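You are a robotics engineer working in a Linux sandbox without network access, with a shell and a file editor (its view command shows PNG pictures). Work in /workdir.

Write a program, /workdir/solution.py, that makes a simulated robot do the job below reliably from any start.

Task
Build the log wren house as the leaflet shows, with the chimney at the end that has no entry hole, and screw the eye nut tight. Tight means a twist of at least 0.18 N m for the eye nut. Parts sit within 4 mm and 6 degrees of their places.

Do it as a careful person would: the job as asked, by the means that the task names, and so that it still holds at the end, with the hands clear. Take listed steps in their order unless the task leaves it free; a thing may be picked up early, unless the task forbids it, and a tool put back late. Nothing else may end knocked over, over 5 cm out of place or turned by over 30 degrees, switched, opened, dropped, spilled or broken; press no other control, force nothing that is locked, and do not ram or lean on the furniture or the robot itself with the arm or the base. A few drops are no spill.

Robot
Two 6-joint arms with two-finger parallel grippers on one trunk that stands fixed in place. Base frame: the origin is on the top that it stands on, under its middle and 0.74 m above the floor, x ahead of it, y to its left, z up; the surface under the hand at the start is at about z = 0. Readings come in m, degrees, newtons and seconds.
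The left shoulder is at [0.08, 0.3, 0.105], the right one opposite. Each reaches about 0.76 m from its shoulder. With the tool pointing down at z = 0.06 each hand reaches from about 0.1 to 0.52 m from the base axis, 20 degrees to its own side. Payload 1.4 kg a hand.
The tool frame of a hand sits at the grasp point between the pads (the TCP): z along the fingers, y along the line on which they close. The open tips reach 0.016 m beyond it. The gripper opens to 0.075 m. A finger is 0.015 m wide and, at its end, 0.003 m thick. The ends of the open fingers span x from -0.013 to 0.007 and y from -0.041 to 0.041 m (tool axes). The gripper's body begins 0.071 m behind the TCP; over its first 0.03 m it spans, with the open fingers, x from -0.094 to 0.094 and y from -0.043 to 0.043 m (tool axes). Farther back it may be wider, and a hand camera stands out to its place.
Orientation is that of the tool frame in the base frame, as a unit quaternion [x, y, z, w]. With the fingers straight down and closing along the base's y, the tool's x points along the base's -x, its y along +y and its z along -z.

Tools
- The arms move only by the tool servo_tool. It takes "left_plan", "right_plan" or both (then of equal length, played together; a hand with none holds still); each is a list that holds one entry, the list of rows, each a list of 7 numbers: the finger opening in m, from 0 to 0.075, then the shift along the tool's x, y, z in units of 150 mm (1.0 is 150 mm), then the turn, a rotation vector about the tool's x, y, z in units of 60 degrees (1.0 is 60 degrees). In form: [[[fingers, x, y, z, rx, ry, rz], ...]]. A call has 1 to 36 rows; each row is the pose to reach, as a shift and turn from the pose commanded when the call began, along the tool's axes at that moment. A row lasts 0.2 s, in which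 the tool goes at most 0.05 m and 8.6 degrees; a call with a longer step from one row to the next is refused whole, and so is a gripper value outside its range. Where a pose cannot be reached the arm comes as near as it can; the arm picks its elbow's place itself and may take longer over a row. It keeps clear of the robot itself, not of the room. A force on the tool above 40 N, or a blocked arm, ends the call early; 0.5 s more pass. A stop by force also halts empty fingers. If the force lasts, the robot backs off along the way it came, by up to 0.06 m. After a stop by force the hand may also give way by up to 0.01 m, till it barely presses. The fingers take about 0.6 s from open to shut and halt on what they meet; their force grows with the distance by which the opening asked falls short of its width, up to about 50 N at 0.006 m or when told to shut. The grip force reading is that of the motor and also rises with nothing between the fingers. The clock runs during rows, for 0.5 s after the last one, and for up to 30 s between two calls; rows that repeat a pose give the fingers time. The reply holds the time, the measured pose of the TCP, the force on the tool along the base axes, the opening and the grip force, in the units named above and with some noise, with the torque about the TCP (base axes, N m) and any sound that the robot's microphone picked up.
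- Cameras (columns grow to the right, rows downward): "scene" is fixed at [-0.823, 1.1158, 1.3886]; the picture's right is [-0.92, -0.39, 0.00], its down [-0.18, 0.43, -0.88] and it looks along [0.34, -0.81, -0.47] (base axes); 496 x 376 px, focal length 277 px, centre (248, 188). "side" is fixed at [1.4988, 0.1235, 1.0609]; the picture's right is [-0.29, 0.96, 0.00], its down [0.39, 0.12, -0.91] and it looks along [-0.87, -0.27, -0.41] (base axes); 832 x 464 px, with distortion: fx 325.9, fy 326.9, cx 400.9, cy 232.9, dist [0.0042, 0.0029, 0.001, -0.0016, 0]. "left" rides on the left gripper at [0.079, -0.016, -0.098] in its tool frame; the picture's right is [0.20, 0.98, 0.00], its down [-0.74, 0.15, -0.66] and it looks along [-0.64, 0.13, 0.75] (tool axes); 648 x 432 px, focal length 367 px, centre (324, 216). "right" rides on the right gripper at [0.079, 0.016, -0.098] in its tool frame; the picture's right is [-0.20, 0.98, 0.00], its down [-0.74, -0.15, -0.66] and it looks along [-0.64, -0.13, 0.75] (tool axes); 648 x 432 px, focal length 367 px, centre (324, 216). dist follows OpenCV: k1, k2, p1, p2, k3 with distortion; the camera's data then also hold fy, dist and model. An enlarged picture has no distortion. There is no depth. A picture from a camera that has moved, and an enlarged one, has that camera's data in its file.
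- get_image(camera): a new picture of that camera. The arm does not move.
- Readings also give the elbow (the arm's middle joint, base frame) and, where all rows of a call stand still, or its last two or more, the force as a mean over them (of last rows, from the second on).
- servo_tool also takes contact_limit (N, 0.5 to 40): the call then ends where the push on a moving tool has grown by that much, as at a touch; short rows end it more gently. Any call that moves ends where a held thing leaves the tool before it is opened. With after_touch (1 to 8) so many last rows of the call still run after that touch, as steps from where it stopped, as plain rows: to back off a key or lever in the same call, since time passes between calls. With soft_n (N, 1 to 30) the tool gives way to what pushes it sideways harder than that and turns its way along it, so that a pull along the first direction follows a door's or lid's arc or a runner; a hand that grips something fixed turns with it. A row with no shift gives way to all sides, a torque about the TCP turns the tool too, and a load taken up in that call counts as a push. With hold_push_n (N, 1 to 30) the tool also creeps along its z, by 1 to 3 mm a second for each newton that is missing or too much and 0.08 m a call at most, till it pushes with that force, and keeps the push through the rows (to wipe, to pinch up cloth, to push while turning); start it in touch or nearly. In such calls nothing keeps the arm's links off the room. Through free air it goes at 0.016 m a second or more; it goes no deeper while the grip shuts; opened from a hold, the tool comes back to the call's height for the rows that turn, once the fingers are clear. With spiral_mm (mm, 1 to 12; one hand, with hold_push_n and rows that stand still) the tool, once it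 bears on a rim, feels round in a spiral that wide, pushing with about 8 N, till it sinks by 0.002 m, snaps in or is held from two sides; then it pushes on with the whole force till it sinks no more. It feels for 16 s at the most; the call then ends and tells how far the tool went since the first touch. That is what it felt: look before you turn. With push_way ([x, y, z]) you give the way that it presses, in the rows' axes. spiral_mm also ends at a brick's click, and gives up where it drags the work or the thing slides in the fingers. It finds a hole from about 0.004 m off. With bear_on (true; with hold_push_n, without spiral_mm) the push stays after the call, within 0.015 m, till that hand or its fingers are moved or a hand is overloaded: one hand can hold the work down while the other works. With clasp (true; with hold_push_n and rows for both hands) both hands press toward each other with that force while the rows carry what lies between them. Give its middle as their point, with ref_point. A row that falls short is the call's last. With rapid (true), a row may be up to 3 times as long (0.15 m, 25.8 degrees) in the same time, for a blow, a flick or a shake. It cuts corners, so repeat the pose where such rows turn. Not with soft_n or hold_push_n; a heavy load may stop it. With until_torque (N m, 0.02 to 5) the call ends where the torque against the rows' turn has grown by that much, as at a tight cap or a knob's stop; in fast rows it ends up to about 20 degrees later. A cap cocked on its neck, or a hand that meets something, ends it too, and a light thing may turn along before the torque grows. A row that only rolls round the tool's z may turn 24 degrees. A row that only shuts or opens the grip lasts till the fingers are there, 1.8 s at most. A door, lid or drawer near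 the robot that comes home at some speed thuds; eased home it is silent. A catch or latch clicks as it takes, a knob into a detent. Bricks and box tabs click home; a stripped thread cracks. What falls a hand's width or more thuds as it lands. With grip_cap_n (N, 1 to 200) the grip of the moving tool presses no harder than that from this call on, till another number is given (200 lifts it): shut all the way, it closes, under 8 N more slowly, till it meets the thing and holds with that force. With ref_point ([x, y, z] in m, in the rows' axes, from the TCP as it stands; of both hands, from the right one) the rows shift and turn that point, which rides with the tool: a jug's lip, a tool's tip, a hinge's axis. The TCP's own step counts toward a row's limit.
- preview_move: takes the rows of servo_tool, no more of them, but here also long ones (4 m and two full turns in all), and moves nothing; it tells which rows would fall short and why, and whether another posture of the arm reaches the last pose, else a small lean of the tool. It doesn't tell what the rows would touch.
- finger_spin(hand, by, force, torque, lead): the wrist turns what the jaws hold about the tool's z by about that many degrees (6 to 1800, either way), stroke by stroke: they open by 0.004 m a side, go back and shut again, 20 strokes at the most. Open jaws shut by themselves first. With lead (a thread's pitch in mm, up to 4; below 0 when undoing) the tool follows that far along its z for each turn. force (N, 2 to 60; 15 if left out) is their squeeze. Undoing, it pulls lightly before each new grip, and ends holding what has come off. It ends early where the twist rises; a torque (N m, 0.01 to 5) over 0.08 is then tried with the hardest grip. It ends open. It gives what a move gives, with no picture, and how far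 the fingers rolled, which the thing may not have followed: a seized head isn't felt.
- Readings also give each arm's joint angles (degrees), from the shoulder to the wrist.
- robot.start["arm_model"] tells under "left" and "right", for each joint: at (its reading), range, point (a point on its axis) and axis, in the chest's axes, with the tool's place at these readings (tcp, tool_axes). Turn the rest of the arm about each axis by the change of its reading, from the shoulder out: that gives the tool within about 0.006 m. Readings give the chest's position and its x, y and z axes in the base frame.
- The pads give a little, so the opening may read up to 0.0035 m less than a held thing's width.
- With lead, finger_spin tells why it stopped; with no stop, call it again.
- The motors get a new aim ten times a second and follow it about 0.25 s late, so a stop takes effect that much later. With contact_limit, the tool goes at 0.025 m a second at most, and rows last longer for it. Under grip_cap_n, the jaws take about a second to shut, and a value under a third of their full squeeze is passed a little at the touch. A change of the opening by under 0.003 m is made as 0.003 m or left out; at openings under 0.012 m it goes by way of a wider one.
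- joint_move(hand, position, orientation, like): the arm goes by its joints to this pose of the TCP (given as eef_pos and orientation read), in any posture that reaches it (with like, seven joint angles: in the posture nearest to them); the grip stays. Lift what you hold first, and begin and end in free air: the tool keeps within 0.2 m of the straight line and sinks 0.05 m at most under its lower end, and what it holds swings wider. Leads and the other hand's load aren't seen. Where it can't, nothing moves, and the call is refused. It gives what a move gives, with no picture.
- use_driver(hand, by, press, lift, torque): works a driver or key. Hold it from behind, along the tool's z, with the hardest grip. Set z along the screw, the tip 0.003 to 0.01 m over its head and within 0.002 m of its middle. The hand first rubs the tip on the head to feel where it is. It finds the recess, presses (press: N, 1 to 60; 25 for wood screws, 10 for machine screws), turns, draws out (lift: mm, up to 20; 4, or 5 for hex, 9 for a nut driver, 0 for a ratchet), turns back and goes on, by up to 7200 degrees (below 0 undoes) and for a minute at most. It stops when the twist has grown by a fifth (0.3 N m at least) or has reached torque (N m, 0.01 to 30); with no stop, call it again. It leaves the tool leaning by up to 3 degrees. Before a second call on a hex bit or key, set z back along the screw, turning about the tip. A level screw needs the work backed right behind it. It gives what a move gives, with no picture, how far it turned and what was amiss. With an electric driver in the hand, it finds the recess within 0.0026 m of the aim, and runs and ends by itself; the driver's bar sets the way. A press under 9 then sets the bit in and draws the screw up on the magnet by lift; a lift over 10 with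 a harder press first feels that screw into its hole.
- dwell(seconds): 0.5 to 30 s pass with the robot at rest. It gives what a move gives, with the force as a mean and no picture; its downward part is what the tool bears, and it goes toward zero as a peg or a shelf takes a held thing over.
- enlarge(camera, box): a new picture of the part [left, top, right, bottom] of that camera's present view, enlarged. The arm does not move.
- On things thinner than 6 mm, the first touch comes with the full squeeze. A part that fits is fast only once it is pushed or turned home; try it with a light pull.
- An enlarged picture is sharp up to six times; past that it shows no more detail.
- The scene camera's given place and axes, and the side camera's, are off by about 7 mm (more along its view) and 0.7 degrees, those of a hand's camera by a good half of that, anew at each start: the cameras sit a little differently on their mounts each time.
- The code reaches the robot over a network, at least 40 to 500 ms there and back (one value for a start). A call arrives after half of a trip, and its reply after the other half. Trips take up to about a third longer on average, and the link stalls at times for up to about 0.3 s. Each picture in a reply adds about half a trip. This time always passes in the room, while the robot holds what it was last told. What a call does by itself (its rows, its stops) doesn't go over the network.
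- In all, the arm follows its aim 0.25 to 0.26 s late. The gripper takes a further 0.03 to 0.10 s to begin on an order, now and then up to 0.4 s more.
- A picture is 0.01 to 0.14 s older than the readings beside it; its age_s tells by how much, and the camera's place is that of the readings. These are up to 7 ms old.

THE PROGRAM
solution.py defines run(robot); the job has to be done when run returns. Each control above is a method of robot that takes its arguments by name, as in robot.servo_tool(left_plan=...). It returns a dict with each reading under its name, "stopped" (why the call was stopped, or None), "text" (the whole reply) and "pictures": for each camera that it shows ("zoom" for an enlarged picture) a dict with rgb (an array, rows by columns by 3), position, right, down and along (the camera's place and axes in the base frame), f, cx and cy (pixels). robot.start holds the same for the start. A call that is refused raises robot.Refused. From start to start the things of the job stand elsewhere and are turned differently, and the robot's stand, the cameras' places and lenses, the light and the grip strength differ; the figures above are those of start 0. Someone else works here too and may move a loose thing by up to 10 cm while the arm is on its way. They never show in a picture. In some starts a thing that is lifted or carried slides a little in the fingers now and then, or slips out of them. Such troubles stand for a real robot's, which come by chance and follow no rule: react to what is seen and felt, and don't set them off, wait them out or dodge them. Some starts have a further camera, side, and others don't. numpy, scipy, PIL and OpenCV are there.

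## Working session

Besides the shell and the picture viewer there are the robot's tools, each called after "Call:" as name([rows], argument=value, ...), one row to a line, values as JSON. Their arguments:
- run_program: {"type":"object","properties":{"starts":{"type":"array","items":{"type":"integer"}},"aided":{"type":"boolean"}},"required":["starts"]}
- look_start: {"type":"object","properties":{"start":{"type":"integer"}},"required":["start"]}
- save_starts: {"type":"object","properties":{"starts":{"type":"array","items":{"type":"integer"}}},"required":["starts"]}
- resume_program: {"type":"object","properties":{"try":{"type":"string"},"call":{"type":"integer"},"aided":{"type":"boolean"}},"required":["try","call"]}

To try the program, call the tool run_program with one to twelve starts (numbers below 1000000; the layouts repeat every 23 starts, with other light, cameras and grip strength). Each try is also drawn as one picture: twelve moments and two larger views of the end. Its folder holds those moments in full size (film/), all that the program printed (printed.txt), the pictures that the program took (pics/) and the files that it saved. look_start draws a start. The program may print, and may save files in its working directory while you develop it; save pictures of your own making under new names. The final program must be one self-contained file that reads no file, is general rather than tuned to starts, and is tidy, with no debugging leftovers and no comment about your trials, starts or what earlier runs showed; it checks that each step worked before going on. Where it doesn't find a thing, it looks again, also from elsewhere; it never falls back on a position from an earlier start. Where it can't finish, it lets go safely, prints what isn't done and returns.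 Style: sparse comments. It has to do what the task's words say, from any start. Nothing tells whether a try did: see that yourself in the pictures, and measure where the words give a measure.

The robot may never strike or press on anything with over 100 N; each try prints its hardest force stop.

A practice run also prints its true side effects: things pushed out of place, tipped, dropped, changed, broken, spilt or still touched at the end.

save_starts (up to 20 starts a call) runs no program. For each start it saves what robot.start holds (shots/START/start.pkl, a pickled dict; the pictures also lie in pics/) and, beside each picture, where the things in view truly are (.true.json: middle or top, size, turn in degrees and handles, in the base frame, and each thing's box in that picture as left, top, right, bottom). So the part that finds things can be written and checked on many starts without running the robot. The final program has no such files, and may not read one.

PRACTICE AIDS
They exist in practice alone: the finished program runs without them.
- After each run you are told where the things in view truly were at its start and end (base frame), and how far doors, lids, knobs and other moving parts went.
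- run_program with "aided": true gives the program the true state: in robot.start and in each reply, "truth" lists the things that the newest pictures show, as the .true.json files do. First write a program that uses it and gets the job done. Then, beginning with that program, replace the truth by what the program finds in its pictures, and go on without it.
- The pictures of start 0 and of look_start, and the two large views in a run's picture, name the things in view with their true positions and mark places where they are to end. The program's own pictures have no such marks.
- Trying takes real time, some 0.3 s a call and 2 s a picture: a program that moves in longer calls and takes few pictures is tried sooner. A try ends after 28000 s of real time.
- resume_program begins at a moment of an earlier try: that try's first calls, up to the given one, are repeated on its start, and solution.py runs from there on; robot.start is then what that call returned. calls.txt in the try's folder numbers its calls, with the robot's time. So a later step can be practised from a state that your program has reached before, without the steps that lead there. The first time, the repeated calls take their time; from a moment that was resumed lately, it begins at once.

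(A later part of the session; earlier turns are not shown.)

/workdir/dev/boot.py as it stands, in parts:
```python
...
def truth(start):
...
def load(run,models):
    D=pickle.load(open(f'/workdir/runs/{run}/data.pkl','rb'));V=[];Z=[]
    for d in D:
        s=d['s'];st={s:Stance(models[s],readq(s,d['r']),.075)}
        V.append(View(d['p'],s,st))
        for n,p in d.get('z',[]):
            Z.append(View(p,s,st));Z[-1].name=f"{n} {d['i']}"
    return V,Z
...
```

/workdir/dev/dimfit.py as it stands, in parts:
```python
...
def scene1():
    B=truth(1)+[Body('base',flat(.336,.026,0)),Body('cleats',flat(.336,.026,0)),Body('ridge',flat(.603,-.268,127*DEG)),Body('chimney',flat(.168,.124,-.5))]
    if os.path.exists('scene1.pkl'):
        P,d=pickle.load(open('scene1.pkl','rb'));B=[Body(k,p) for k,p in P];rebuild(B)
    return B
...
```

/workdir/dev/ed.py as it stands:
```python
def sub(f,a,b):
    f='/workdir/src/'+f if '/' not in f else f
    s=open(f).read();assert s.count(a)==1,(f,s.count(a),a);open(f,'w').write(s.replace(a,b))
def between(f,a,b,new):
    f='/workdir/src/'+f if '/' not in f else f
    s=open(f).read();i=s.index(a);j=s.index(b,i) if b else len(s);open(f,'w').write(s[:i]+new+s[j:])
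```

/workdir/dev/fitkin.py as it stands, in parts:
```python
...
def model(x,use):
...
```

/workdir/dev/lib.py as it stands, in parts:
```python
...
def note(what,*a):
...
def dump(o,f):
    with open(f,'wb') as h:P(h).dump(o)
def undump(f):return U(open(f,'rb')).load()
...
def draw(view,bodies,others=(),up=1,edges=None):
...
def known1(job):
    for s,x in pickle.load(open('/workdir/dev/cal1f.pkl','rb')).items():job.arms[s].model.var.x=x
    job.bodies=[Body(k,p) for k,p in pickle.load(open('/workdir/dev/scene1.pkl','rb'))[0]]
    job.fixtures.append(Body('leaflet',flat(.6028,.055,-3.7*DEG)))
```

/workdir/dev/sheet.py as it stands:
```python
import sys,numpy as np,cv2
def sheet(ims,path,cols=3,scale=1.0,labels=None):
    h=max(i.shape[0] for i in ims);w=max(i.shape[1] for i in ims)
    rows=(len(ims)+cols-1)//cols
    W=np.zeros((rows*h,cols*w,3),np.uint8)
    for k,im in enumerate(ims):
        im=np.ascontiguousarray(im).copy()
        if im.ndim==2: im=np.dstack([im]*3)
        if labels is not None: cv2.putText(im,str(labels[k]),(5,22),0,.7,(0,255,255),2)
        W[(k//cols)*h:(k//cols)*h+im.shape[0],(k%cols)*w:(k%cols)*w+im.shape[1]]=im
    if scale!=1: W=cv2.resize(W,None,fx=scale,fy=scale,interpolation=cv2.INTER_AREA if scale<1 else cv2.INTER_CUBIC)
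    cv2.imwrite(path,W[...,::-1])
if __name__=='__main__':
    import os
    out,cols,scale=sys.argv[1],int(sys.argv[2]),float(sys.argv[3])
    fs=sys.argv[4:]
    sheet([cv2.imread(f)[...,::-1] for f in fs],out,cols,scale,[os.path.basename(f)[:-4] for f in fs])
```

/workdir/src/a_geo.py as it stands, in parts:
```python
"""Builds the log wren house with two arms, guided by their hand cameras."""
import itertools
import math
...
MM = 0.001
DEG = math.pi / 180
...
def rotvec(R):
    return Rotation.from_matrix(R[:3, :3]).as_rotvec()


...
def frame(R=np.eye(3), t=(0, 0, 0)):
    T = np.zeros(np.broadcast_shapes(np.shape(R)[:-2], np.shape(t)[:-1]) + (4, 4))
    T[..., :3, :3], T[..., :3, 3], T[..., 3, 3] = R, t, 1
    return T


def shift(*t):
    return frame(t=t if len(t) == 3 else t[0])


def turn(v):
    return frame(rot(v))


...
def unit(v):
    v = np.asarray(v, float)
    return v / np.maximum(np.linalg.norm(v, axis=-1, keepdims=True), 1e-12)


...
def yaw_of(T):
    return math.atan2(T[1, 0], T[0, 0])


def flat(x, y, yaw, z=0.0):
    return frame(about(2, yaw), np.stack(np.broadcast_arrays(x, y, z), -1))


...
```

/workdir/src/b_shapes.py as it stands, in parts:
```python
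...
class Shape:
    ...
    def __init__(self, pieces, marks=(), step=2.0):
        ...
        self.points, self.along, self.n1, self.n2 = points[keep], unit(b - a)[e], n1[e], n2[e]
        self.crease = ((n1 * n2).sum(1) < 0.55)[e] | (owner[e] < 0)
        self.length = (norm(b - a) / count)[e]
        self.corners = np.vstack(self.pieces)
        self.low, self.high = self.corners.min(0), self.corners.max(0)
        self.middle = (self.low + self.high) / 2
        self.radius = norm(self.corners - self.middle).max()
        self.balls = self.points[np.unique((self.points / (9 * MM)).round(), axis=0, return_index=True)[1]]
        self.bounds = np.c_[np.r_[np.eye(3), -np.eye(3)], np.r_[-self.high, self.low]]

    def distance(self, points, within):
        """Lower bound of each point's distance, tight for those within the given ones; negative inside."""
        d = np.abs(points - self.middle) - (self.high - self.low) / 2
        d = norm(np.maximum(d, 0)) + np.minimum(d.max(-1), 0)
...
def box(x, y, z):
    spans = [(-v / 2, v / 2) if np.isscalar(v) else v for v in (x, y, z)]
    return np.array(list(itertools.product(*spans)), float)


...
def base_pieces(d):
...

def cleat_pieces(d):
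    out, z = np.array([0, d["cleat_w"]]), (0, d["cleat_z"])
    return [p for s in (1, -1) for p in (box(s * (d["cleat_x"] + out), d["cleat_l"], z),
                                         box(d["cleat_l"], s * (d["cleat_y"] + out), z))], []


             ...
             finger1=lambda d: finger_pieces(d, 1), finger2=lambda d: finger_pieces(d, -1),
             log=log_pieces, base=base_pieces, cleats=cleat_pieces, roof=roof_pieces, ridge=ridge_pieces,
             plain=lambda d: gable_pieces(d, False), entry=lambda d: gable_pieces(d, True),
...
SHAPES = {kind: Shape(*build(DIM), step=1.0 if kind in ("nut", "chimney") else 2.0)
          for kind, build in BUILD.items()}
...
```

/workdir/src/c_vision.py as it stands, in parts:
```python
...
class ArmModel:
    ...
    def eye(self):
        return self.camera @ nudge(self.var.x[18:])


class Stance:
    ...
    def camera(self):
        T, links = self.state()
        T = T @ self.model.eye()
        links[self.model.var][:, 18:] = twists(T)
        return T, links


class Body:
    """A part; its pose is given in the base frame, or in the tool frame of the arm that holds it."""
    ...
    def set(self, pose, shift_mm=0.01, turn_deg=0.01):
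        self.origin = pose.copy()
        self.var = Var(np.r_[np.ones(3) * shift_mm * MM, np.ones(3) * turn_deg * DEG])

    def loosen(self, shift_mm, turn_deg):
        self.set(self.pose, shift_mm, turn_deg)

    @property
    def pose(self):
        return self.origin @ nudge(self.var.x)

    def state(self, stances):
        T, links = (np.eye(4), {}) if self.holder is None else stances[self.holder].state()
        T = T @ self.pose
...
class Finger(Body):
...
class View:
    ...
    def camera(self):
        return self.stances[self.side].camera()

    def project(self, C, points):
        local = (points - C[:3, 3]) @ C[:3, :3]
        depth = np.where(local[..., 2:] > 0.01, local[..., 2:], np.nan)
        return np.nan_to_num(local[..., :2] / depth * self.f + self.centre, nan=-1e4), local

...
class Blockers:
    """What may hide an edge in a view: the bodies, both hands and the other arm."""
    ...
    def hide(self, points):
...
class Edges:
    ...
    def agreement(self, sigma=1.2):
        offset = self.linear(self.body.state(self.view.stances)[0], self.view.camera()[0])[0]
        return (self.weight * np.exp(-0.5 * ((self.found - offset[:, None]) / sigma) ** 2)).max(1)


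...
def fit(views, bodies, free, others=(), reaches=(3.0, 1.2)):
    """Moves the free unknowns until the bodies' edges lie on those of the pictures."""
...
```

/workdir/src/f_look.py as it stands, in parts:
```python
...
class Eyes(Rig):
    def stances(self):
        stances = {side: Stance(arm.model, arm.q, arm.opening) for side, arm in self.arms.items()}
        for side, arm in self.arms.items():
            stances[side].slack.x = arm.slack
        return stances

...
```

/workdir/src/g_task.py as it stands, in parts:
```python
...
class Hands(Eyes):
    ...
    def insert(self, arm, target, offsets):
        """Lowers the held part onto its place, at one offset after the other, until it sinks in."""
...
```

View /workdir/v/a.png

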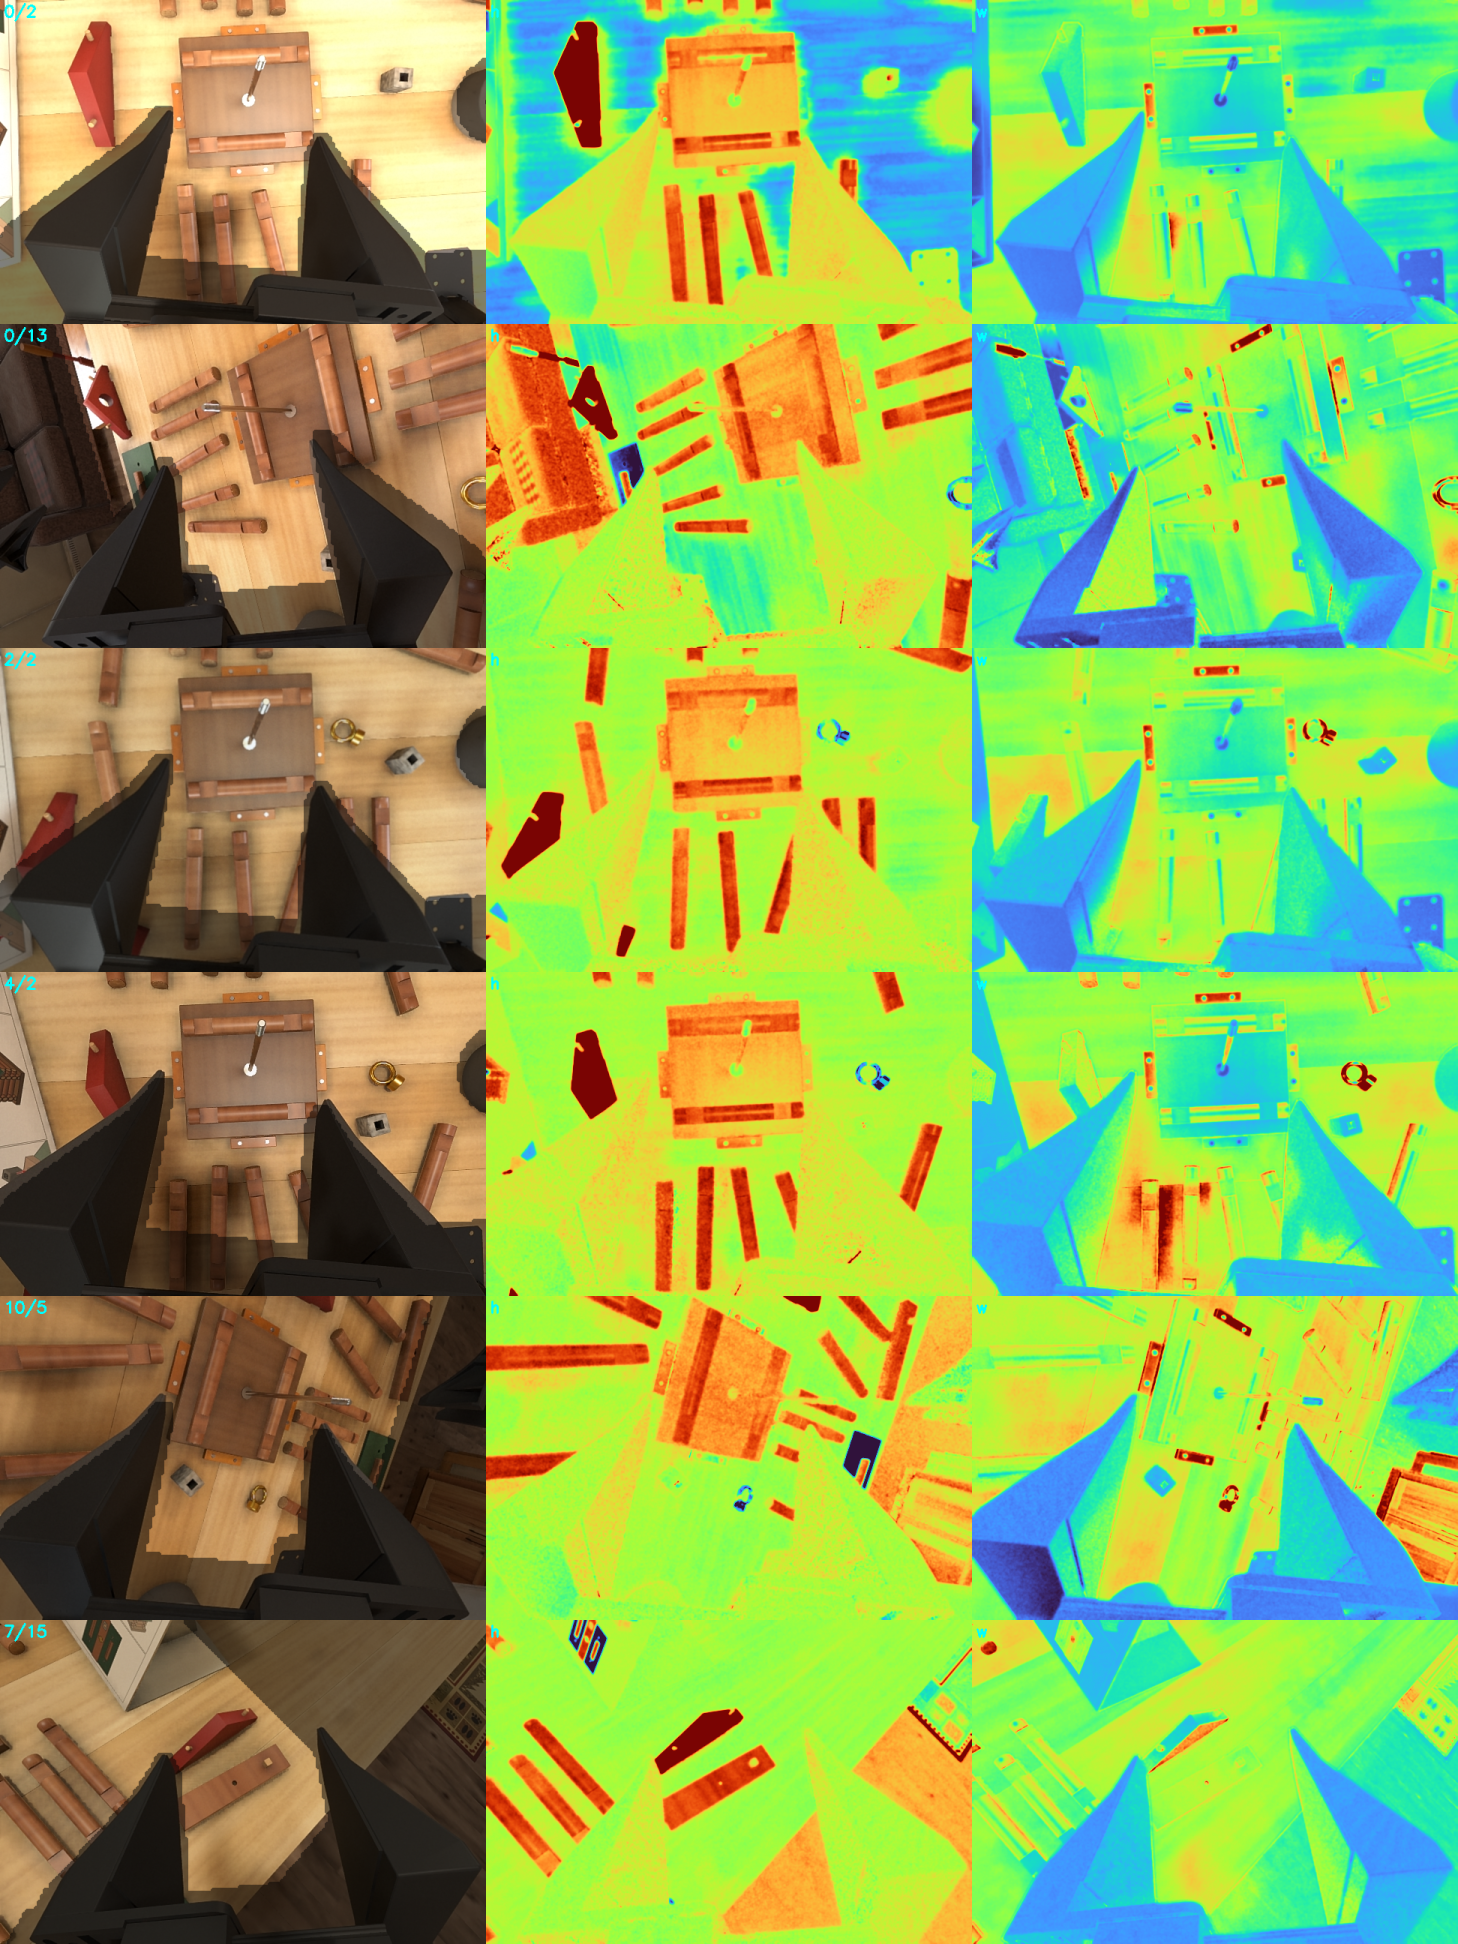

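```bash
cd /workdir; python - <<'E'
import sys;sys.path.insert(0,'dev')
from lib import *
for k,p in pickle.load(open('/workdir/dev/scene1.pkl','rb'))[0]:
    if k in('nut','chimney','ridge'):print(k,p*1.0,p[:3,3]*1e3,put(p,SHAPES[k].corners)[:,2].min()*1e3,np.arcsin(p[2,:3])/DEG)
print({k:len(s.points) for k,s in SHAPES.items()})
E
cat > src/d_detect.py <<'E'
# ---------------------------------------------------------------- finding parts by colour and outline

TABLE = np.array([(-0.03, -0.48), (0.78, 0.48)])
COLOUR = dict(base="wood", log="wood", ridge="wood", plain="red", entry="red", roof="green", nut="brass",
              chimney="stone", leaflet="paper")
# Roll and pitch (degrees) with which each kind can lie on the table; the usual one first.
RESTS = dict(log=[(0, 0), (90, 0)], plain=[(0, 0), (90, 0)], entry=[(0, 0), (90, 0)], roof=[(0, 0), (161, 0)],
             ridge=[(0, 0), (90, 0), (180, -4.5)], chimney=[(0, 0), (90, 0)], nut=[(102, 0), (0, 0)])


def ramp(x, low, high):
    return np.clip((x - low) / (high - low), 0, 1)


def chroma(rgb):
    """Redness, yellowness and brightness as logarithms."""
    mix = np.array([[1, 0, 0.3], [-1, 1, 0.5], [0, -1, 0.2]], np.float32)
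    return np.log(cv2.GaussianBlur(rgb.astype(np.float32), (0, 0), 0.9) + 3) @ mix


def ground(view, pixels, height=0.0):
    """Where the sight lines of pixels meet a level plane."""
    C = view.camera()[0]
    rays = np.insert((pixels - view.centre) / view.f, 2, 1, axis=-1) @ C[:3, :3].T
    return C[:3, 3] + rays * ((C[2, 3] - height) / np.maximum(-rays[..., 2], 0.05))[..., None]


def uncovered(view, bodies, stride=4):
    """The pixels in which only the table and unknown things should show."""
    size = view.size // stride
    points = ground(view, (np.mgrid[:size[0], :size[1]].T.reshape(-1, 2) + 0.5) * stride - 0.5)
    free = ((points[:, :2] > TABLE[0]) & (points[:, :2] < TABLE[1])).all(1)
    free[free] = ~Blockers(view, bodies).hide(points[free])
    free = cv2.resize(free.reshape(size[::-1]).astype(np.float32), tuple(view.size.tolist()))
    return (cv2.erode(free, np.ones((5, 5))) > 0.7) & (view.rgb.max(2) > 14)


def table_colour(views):
    samples = np.concatenate([chroma(v.rgb)[uncovered(v, []) & (np.abs(v.rgb[..., 0] - 168.0) < 78)][::7] for v in views])
    hue = samples[:, 0] - 0.55 * samples[:, 1]
    counts, bins = np.histogram(hue[samples[:, 1] > np.percentile(samples[:, 1], 20)], 100, (-0.5, 0.5))
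    mode = bins[np.convolve(counts, np.hanning(9), "same").argmax()]
    return np.median(samples[np.abs(hue - mode) < 0.04], axis=0)


def likeness(rgb, table, colour):
    """How much each pixel has a part's colour, from 0 to 1."""
    red, yellow, bright = np.moveaxis(chroma(rgb) - table, 2, 0)
    hue = red - 0.55 * yellow
    if colour == "wood":
        return ramp(hue, 0.05, 0.12) * ramp(hue, 0.5, 0.36)
    if colour == "red":
        return ramp(hue, 0.28, 0.42)
    if colour == "green":
        return ramp(red, -0.22, -0.36) * ramp(hue, -0.1, -0.2) * ramp(rgb[..., 0], 235, 215)
    if colour == "brass":
        return cv2.dilate(ramp(yellow - 1.5 * hue, 0.3, 0.55) * ramp(hue, 0.03, -0.03) * ramp(yellow, 0.1, 0.25), np.ones((3, 3)))
    if colour == "paper":
        return ramp(yellow, -0.13, -0.23)
    around = cv2.medianBlur(((bright + 3) * 50).clip(0, 255).astype(np.uint8), 121) / 50 - 3
    return ramp(around - bright - 2.5 * yellow, 0.4, 0.7) * ramp(yellow, 0, -0.08) * ramp(np.abs(hue), 0.16, 0.08)


def resting(kind, roll, pitch):
    """The pose in which a part lies with its middle over the origin."""
    shape, T = SHAPES[kind], turn(EY * pitch * DEG) @ turn(EX * roll * DEG)
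    return shift(*-put(T, shape.middle)[:2], -put(T, shape.corners)[:, 2].min()) @ T


class Clues:
    """Where some views show a colour that no known body accounts for."""

    def __init__(self, views, tables, bodies, colour):
        self.views = views
        self.maps = [((2 * likeness(v.rgb, tables[v.side], colour) - 1) * uncovered(v, bodies)).astype(np.float32)
                     for v in views]

    def explain(self, body):
        for view, field in zip(self.views, self.maps):
            C = view.camera()[0]
            for piece in body.shape.pieces:
                uv = view.project(C, put(body.pose, piece))[0]
                if uv.min() > -5e3:
                    outline = cv2.convexHull(uv.round().astype(np.int32))
                    cv2.fillConvexPoly(field, outline, 0.0)
                    cv2.polylines(field, [outline], True, 0.0, 4)

    def weigh(self, shape, poses):
        """Evidence for each pose: the colour on the shape, less that just round it."""
        points, total = put(poses, shape.probes).astype(np.float32), np.zeros(len(poses))
        for view, field in zip(self.views, self.maps):
            uv = view.project(view.camera()[0].astype(np.float32), points)[0].astype(np.float32)
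            on, off = np.split(cv2.remap(field, uv, None, cv2.INTER_LINEAR), 2, axis=1)
            total += on.mean(1) - 0.7 * np.maximum(off, 0).mean(1)
        return total

    def climb(self, shape, poses, freedom, sizes, random, keep=40):
        """Improves the best of the poses by random shifts and turns in the given freedoms."""
        for size in sizes:
            poses = poses[np.argsort(-self.weigh(shape, poses))[:keep]]
            steps = random.normal(size=(len(poses), 12, 6)) * freedom * size * MM
            steps[:, 0] = 0
            R = Rotation.from_rotvec(steps[..., 3:].reshape(-1, 3) / shape.radius).as_matrix().reshape(-1, 12, 3, 3)
            middle = put(poses, shape.middle)[:, None]
            tries = frame(R, middle + steps[..., :3] - (R @ middle[..., None])[..., 0]) @ poses[:, None]
            best = self.weigh(shape, tries.reshape(-1, 4, 4)).reshape(-1, 12).argmax(1)
            poses, keep = tries[np.arange(len(poses)), best], max(6, int(keep * 0.7))
        evidence = self.weigh(shape, poses)
        return poses[evidence.argmax()], evidence.max()

    def guess(self, kind, rest, random, count=1200):
        """The likeliest pose of a part that lies in the given way, and the evidence for it."""
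        shape, lying = SHAPES[kind], resting(kind, *rest)
        inner = put(lying, np.split(shape.probes, 2)[0])
        spots = [ground(v, np.argwhere(cv2.erode(field, np.ones((3, 3))) > 0.4)[::3, ::-1], inner[:, 2].mean())
                 for v, field in zip(self.views, self.maps)]
        spots = np.concatenate(spots)
        if not len(spots):
            return lying, 0.0
        cells = np.unique((spots[:, :2] / (6 * MM)).round(), axis=0) * 6 * MM
        at, anchors = random.choice(cells, count), 0.7 * random.choice(inner, count) * (1, 1, 0)
        poses = flat(*at.T, random.uniform(0, 2 * math.pi, count)) @ frame(t=-anchors) @ lying
        size = min(1.0, shape.radius / 0.06)
        return self.climb(shape, poses, (1, 1, 0, 0, 0, 1), np.array([10, 8, 6, 4, 3, 2, 1.2]) * size, random)
E
python - <<'E'
import sys;sys.path.insert(0,'dev')
from ed import *
sub('b_shapes.py','''        self.bounds = np.c_[np.r_[np.eye(3), -np.eye(3)], np.r_[-self.high, self.low]]
''','''        self.bounds = np.c_[np.r_[np.eye(3), -np.eye(3)], np.r_[-self.high, self.low]]
        some = np.random.default_rng(0).choice(len(e), 48, p=self.length / self.length.sum())
        outward = unit(self.n1 + self.n2)[some]
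        self.probes = np.r_[self.points[some] - 1.5 * MM * outward, self.points[some] + 7 * MM * outward]
''')
sub('c_vision.py','''    def loosen(self, shift_mm, turn_deg):
        self.set(self.pose, shift_mm, turn_deg)
''','''    def loosen(self, shift_mm, turn_deg):
        self.set(self.pose, shift_mm, turn_deg)

    def slide(self, shift_mm, tilt_deg=0.3):
        """Lets it shift and turn on the table, however it lies."""
        self.loosen([shift_mm, shift_mm, 0.3], [tilt_deg, tilt_deg, shift_mm * MM / self.shape.radius / DEG])
        R = block_diag(self.origin[:3, :3], self.origin[:3, :3])
        self.var.info = R.T @ self.var.info @ R
''')
E
cat > src/f_survey.py <<'E'
# ---------------------------------------------------------------- getting to know the table

OUTLOOKS = np.array([(-23, 11, 79, 75, -36, -101), (-20, -13, 98, 83, -28, -80), (-13, -30, 123, 64, -43, -102),
                     (-61, -29, 117, 53, 18, 112), (-5, 14, 75, 68, 26, 101), (26, 13, 86, 42, -49, -109),
                     (-7, -24, 102, 79, -6, -77), (22, -18, 103, 81, -22, -101)]) * DEG
KIT = ["roof"] * 2 + ["plain"] * 2 + ["ridge"] + ["log"] * 12 + ["chimney", "nut"]


class Survey(Eyes):
    def adjust(self, views, bodies, reaches):
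        """Fits the bodies and both arms' errors to many views at once."""
        fingers = [Finger(side, sign) for side in self.arms for sign in (1, -1)]
        free = [a.model.var for a in self.arms.values()] + [v.stances[v.side].slack for v in views]
        edges = fit(views, bodies + fingers, free + [b.var for b in bodies],
                    [b for b in self.bodies if b not in bodies], reaches)
        return {b: np.concatenate([e.agreement() for e in edges if e.body is b] + [np.zeros(12)]).mean() for b in bodies + fingers}

    def sight_base(self, view, spread):
        """Finds the base in one view, and turns that view's joints until it shows where it is believed to be."""
        clues, base = Clues([view], self.tables, [], "wood"), self.base
        poses = flat(*self.random.normal(size=(3, 1500)) * [[spread], [spread], [0.05]] + 0.0) 
        poses = base.pose @ poses
        seen = Body("base", clues.climb(base.shape, poses, np.array([1, 1, 1, 0.3, 0.3, 1]), (8, 7, 6, 5, 4, 3, 2), self.random)[0])
        seen.loosen(15, 4)
        edges = fit([view], [seen], [seen.var], reaches=(8, 5, 3, 1.5))
        score = np.concatenate([e.agreement() for e in edges] + [np.zeros(12)]).mean()
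        note("log", "sight", score, (seen.pose[:3, 3] - base.pose[:3, 3]) * 1e3, rotvec(seen.pose) / DEG)
        if score < 0.4:
            return False
        wanted, slack = base.pose @ inv(seen.pose) @ view.camera()[0], view.stances[view.side].slack
        for _ in range(4):
            C, links = view.camera()
            step = wanted @ inv(C)
            slack.x = slack.x + np.linalg.solve(links[slack], np.r_[step[:3, 3], rotvec(step)])
        return True
E
cd dev; cat > t26.py <<'E'
from lib import *
from boot import truth
def go(s):
    job,V=undump(glob.glob(f'/workdir/runs/*_start{s}/survey.pkl')[0]);job.__class__=Survey;t=time.time()
    r=job.adjust([V[i] for i in(0,1,2,10,5,13)],[],(5,3,1.5,.8));print('fingers',np.array(list(r.values())),[a.model.var.x[18:21]*1e3 for a in job.arms.values()],time.time()-t)
    job.tables={k:table_colour([v for v in V if v.side==k]) for k in(1,-1)}
    job.base=Body('base',flat(.31,0,0));job.base.set(job.base.pose,[40,40,.01],[.01,.01,.5]);used=[]
    for n,i in enumerate((2,10,4,12,3,11,5,13)):
        if job.sight_base(V[i],.035 if n<2 else .015):
            used.append(V[i]);r=job.adjust(used,[job.base],(5,2))
    print(s,r[job.base],job.base.pose[:3,3]*1e3,yaw_of(job.base.pose)/DEG,time.time()-t)
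    return job,V
if __name__=='__main__':
    ims=[]
    for s in map(int,sys.argv[1:]):
        job,V=go(s);dump((job,V),f'/tmp/boot{s}.pkl')
        ims+=[draw(V[i],[job.base]+truth(s)) for i in(5,6,16)]
    sheet(ims,'/workdir/v/a.png',3,.9)
E
python t26.py 0 2 4
```

```text
ridge [[-0.6  -0.8  -0.    0.6 ]
 [ 0.8  -0.6   0.   -0.27]
 [-0.    0.    1.    0.  ]
 [ 0.    0.    0.    1.  ]] [ 604.36 -268.39    0.  ] -0.0018192553021380675 [-0.  0. 90.]
chimney [[ 0.92  0.38 -0.    0.17]
 [-0.38  0.92 -0.    0.13]
 [ 0.    0.    1.    0.  ]
 [ 0.    0.    0.    1.  ]] [166.84 125.03   0.  ] 0.002403315594763689 [ 0.  0. 90.]
nut [[-0.67 -0.17 -0.72  0.19]
 [-0.74  0.15  0.65  0.02]
 [ 0.    0.97 -0.23  0.01]
 [ 0.    0.    0.    1.  ]] [193.04  15.17  12.49] -0.014355442435149898 [  0.18  76.98 -13.02]
{'leaflet': 1360, 'unseen': 5012, 'palm': 520, 'stand': 7264, 'finger1': 349, 'finger2': 349, 'log': 2216, 'base': 4164, 'cleats': 656, 'roof': 822, 'ridge': 758, 'plain': 795, 'entry': 891, 'chimney': 432, 'nut': 1640}
fingers [0.82 0.87 0.25 0.76] [array([-0.09,  1.43, -6.7 ]), array([-0.42, -1.68,  0.67])] 0.30913233757019043
[0 0s] sight 0.48 [ 23.64 -26.6   33.89] [-1.73  2.85 -0.66]
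[0 0s] sight 0.55 [ -9.07 -22.36  -7.53] [0.51 1.68 0.05]
[0 0s] sight 0.57 [  4.8   10.09 -20.35] [-2.94 -2.16  1.34]
[0 0s] sight 0.67 [-11.27  -0.98  -1.42] [ 3.37  0.67 -0.51]
[0 0s] sight 0.41 [ -3.85 -22.19 -12.08] [-1.44 -0.66 -4.89]
[0 0s] sight 0.51 [ -6.45 -20.56   3.51] [-0.62  0.68 -0.09]
[0 0s] sight 0.67 [21.13 -5.98 19.12] [-5.58 -6.33  3.18]
[0 0s] sight 0.39 [-15.07 -10.06 -10.95] [-2.12  1.09 -6.37]
0 0.5444780492852521 [337.42 -20.08   0.  ] 0.1344999277718965 3.3112831115722656
fingers [0.8  0.84 0.76 0.77] [array([-0.4 ,  0.48, -2.47]), array([-2.34, -4.6 , -1.95])] 0.33391857147216797
[0 0s] sight 0.39 [ 37.82 -33.14  37.37] [-1.98 -2.09 -2.44]
[0 0s] sight 0.52 [ 39.14 -29.34  -5.8 ] [-1.19  0.61  1.15]
[0 0s] sight 0.44 [-15.76 -19.92   9.84] [ 0.4   0.86 -1.71]
[0 0s] sight 0.30 [-20.34 -15.96 -15.09] [  3.69   2.35 -14.65]
[0 0s] sight 0.34 [ 9.93 26.42 -5.04] [ 0.37 -2.42  8.3 ]
[0 0s] sight 0.53 [-13.97 -22.15   3.78] [-1.74  0.27  0.82]
[0 0s] sight 0.36 [ 14.29 -42.79 -13.41] [-1.09  2.7   2.51]
[0 0s] sight 0.38 [-23.   -14.32  -7.94] [-2.82  0.45 -6.14]
2 0.39439689959295904 [345.68 -29.19  -0.  ] 1.6164348285250616 2.5104432106018066
fingers [0.42 0.48 0.83 0.83] [array([-0.49, -4.24,  9.52]), array([ 0.01, -1.15, -2.92])] 0.3272998332977295
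[0 0s] sight 0.42 [ 33.64 -32.48  22.74] [ 1.28  1.27 -1.83]
[0 0s] sight 0.82 [-5.58  2.1  -5.47] [-0.38 -4.29  1.35]
[0 0s] sight 0.33 [  2.83  -6.58 -23.77] [4.43 2.43 8.49]
[0 0s] sight 0.86 [ 0.62 -6.26  3.32] [-0.62 -0.87 -1.19]
[0 0s] sight 0.32 [  5.13  17.2  -40.44] [0.05 0.95 9.05]
[0 0s] sight 0.48 [  2.1  -19.58  -7.2 ] [ 1.19 -1.81  0.03]
[0 0s] sight 0.85 [18.12  9.11 -4.73] [ 2.55 -1.88  1.32]
[0 0s] sight 0.32 [-14.58 -32.75  -5.83] [ 0.4   0.36 -7.4 ]
4 0.6803073349575705 [339.83 -24.56   0.  ] 0.2952562979495288 2.7660043239593506
```

```bash
cd /workdir; python - <<'E'
import sys;sys.path.insert(0,'dev')
from ed import *
sub('b_shapes.py','''def cleat_pieces(d):''','''def plate_pieces(d):
    return base_pieces(d)[0][:1] + cleat_pieces(d)[0], []


def cleat_pieces(d):''')
sub('b_shapes.py','''log=log_pieces, base=base_pieces,''','''log=log_pieces, base=base_pieces, plate=plate_pieces,''')
sub('b_shapes.py','''        some = np.random.default_rng(0).choice(len(e), 48, p=self.length / self.length.sum())
        outward = unit(self.n1 + self.n2)[some]
''','''        some = np.searchsorted(np.cumsum(self.length), np.arange(0.5, 64) / 64 * self.length.sum())
        some = np.clip(some + np.random.default_rng(0).integers(-len(e) // 128, len(e) // 128, 64), 0, len(e) - 1)
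        outward = unit(self.n1 + self.n2)[some]
''')
between('f_survey.py','    def sight_base(','        wanted, slack','''    def sight_fingers(self, arm, views):
        """Finds how a camera sits on its hand, from several first guesses."""
        var, fingers, tries = arm.model.var, [Finger(arm.side, 1), Finger(arm.side, -1)], []
        for offset in [np.zeros(3), *box(7, 7, 10)]:
            var.x = var.mean + np.r_[np.zeros(18), offset * MM, np.zeros(3)]
            tries.append((agreement(fit(views, fingers, [var], reaches=(4, 2, 0.8))), var.x))
            if tries[-1][0] > 0.72:
                break
        var.x = max(tries, key=lambda t: t[0])[1]
        note("log", "fingers", np.array([t[0] for t in tries]), var.x[18:21] * 1e3)

    def sight_base(self, view, spread):
        """Finds the base in one view, and turns that view's joints until it shows where it is believed to be."""
        clues, base, tries = Clues([view], self.tables, [], "wood"), self.base, []
        outline = copy.copy(view)
        outline.rgb = np.dstack([100 + 20 * clues.maps[0]] * 3)
        for _ in range(4):
            poses = base.pose @ flat(*self.random.normal(size=(3, 1500)) * [[spread], [spread], [0.04]])
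            plate = Body("plate", clues.climb(SHAPES["plate"], poses, np.array([1, 1, 1.5, 0.3, 0.3, 0.6]),
                                              (9, 8, 7, 6, 5, 4, 3, 2), self.random)[0])
            plate.loosen(15, 2)
            fit([outline], [plate], [plate.var], reaches=(10, 5))
            seen = Body("base", plate.pose)
            seen.loosen(8, 2)
            tries.append((agreement(fit([view], [seen], [seen.var], reaches=(4, 2.5, 1.5))), seen))
            if tries[-1][0] > 0.7:
                break
        score, seen = max(tries, key=lambda t: t[0])
        note("log", "sight", np.array([t[0] for t in tries]), (seen.pose[:3, 3] - base.pose[:3, 3]) * 1e3, rotvec(seen.pose) / DEG)
        if score < 0.5:
            return False
''')
sub('a_geo.py','import itertools','import copy\nimport itertools')
open('/workdir/src/c_vision.py','a').write('''

def agreement(edges, body=None):
    """The share of a body's outline, or of all, that the pictures bear out."""
    return np.concatenate([e.agreement() for e in edges if body in (e.body, None)] + [np.zeros(12)]).mean()
''')
sub('f_survey.py',"{b: np.concatenate([e.agreement() for e in edges if e.body is b] + [np.zeros(12)]).mean() for b in bodies + fingers}","{b: agreement(edges, b) for b in bodies}")
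sub('dev/t26.py',"r=job.adjust([V[i] for i in(0,1,2,10,5,13)],[],(5,3,1.5,.8));print('fingers',np.array(list(r.values())),[a.model.var.x[18:21]*1e3 for a in job.arms.values()],time.time()-t)","job.sight_fingers(job.arms[1],V[2:5]);job.sight_fingers(job.arms[-1],V[10:13])")
E
cd dev; python t26.py 0 2 4
```

```text
[0 0s] fingers [0.85] [-0.07  1.22 -6.57]
[0 0s] fingers [0.51 0.25 0.49 0.28 0.48 0.88] [ 2.33 -1.19 -8.19]
[0 0s] sight [0.25 0.21 0.47 0.39] [ 36.82 -25.46 -27.25] [ 1.09 -2.02 -1.09]
[0 0s] sight [0.8] [ 16.79 -24.44   1.82] [ 1.77  2.52 -0.01]
[0 0s] sight [0.29 0.29 0.32 0.32] [ 11.08   2.32 -12.79] [2.8  2.37 1.75]
[0 0s] sight [0.44 0.38 0.41 0.38] [ 18.58  14.51 -30.32] [-0.5   0.46  0.28]
[0 0s] sight [0.51 0.4  0.4  0.34] [ 14.55  -0.48 -24.2 ] [ 1.3  -1.36 -0.58]
[0 0s] sight [0.31 0.29 0.53 0.34] [  2.01  -2.23 -19.85] [-1.39  0.13 -0.46]
[0 0s] sight [0.47 0.45 0.48 0.46] [  9.13 -19.39  -2.5 ] [-4.95  1.83 -1.98]
[0 0s] sight [0.42 0.66 0.41 0.4 ] [ -2.01   4.21 -16.85] [3.77 0.34 0.1 ]
0 0.8249025929905123 [337.53 -24.42  -0.  ] -0.08677454467045317 4.298376798629761
[0 0s] fingers [0.85] [-0.45  0.2  -2.28]
[0 0s] fingers [0.39 0.87] [-2.22 -4.69 -1.94]
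[0 0s] sight [0.77] [ 28.62 -29.96   2.62] [ 0.83 -2.95 -1.49]
[0 0s] sight [0.78] [  4.5  -10.55  -7.43] [-1.96  0.71  0.55]
[0 0s] sight [0.28 0.76] [0.88 3.35 1.28] [-0.06  0.19  0.5 ]
[0 0s] sight [0.48 0.44 0.47 0.37] [ 19.16  11.52 -29.28] [-0.75  0.52 -0.2 ]
[0 0s] sight [0.44 0.44 0.5  0.39] [ 16.7   -6.49 -32.  ] [ 0.4  -1.65  0.17]
[0 0s] sight [0.45 0.34 0.78] [ 1.45 -2.92 -1.37] [-0.46 -0.15 -0.25]
[0 0s] sight [0.54 0.53 0.55 0.54] [  5.24 -11.27 -15.64] [-3.3   1.1  -0.72]
[0 0s] sight [0.53 0.69 0.83] [ 1.32 -1.93 -2.88] [-0.63 -0.11  0.11]
2 0.8028913585710934 [335.75 -24.87   0.  ] 0.013037178944781567 4.306164741516113
[0 0s] fingers [0.44 0.35 0.35 0.59 0.88] [-0.83  4.86  7.58]
[0 0s] fingers [0.89] [ 0.14 -1.06 -2.97]
[0 0s] sight [0.81] [ 27.62 -22.58  -3.11] [ 1.85 -1.82 -2.32]
[0 0s] sight [0.84] [12.51  0.97 -5.28] [-0.58 -3.39  1.32]
[0 0s] sight [0.87] [ 0.9   1.12 -0.96] [0.1  0.08 0.22]
[0 0s] sight [0.41 0.78] [ 1.29 -6.03  2.84] [-0.83 -1.32 -0.71]
[0 0s] sight [0.83] [0.19 0.91 0.42] [0.11 0.26 0.21]
[0 0s] sight [0.85] [-0.48 -0.89  0.2 ] [-0.05  0.13 -0.  ]
[0 0s] sight [0.72] [-0.33 -2.17 -8.82] [-1.5   0.22  0.06]
[0 0s] sight [0.85] [ 0.64 -2.   -1.46] [-0.87 -0.2  -0.04]
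4 0.8697306896360041 [335.44 -23.59   0.  ] 0.023555166176314996 3.9264726638793945
```

```bash
cd /workdir/dev; cat > t27.py <<'E'
from lib import *
note=lambda *a:None
import lib;lib.note=note
R={}
for s in(0,2,4,7,10,13):
    job,V=undump(glob.glob(f'/workdir/runs/*_start{s}/survey.pkl')[0]);job.__class__=Survey
    job.sight_fingers(job.arms[1],V[2:5]);job.sight_fingers(job.arms[-1],V[10:13])
    tables={k:table_colour([v for v in V if v.side==k]) for k in(1,-1)};rng=job.random
    for i in(2,10,4,12,5,13):
        view=V[i];clues=Clues([view],tables,[],'wood')
        for name,fr,re,sig in(('a',(1,1,0,0,0,.6),(8,5,3,1.5),(6,2)),('b',(1,1,0,.3,.3,.6),(8,5,3,1.5),(6,2)),('c',(1,1,0,0,0,.6),(12,8,5,3,1.5),(6,2)),('d',(1,1,0,0,0,.6),(6,6,4,4,2,1.5),(4,1.5))):
            sc=[];t=time.time()
            for k in range(3):
                poses=flat(.31,0,0)@flat(*rng.normal(size=(3,1000))*[[.035],[.035],[.04]])
                seen=Body('base',clues.climb(SHAPES['plate'],poses,np.array(fr),(7,5,4,3,2),rng,12)[0]);seen.loosen(*sig)
                sc.append(agreement(fit([view],[seen],[seen.var],reaches=re)))
            R.setdefault(name,[]).append(sc+[time.time()-t])
for k,v in R.items():v=np.array(v);print(k,(v[:,:3]>.72).mean(),(v[:,:3].max(1)>.72).mean(),v[:,3].mean()/3,(v[:,:3]>.72).sum(1))
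E
python t27.py
```

```text
a 0.5462962962962963 0.6388888888888888 0.05570946357868336 [1 3 0 0 3 0 3 3 3 0 3 1 2 3 1 0 0 3 3 3 0 0 0 3 3 2 3 0 3 0 3 3 0 3 0 1]
b 0.6296296296296297 0.6944444444444444 0.055789302896570275 [1 3 0 2 3 0 3 3 3 0 3 2 2 3 3 1 0 3 3 3 0 0 0 3 3 3 3 0 3 0 3 3 0 3 0 3]
c 0.6018518518518519 0.7222222222222222 0.06776986077979759 [2 3 2 0 3 0 3 3 3 0 3 2 1 3 2 2 1 3 3 3 0 0 0 3 3 3 1 0 3 0 2 3 0 3 0 2]
d 0.6203703703703703 0.6666666666666666 0.07765862897590355 [2 3 0 0 3 0 3 3 3 0 3 2 3 3 3 1 0 3 2 3 0 0 0 3 3 3 3 0 3 0 3 3 0 3 0 3]
```

```bash
cd /workdir/dev; cat > t28.py <<'E'
from lib import *
import lib;lib.note=lambda *a:None
ims=[]
for s,I in((0,(4,12,13)),(7,(5,)),(10,(2,10))):
    job,V=undump(glob.glob(f'/workdir/runs/*_start{s}/survey.pkl')[0]);job.__class__=Survey
    job.sight_fingers(job.arms[1],V[2:5]);job.sight_fingers(job.arms[-1],V[10:13])
    tables={k:table_colour([v for v in V if v.side==k]) for k in(1,-1)};rng=job.random
    for i in I:
        view=V[i];clues=Clues([view],tables,[],'wood')
        poses=flat(.31,0,0)@flat(*rng.normal(size=(3,1000))*[[.035],[.035],[.04]])
        P=clues.climb(SHAPES['plate'],poses,np.array((1,1,0,.3,.3,.6)),(7,5,4,3,2),rng,12)[0]
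        o=copy.copy(view);o.rgb=np.dstack([128+100*clues.maps[0]]*3).astype(np.uint8);ims.append(draw(o,[Body('plate',P)]))
        seen=Body('base',P);seen.loosen(6,2);print(agreement(fit([view],[seen],[seen.var],reaches=(8,5,3,1.5))));ims.append(draw(view,[seen]))
sheet(ims,'/workdir/v/a.png',4,.7)
E
python t28.py
```

```text
0.8439308893317166
0.8143422072082985
0.2899550441266404
0.26763737334175375
0.7550522027239277
0.7740501743098401
```

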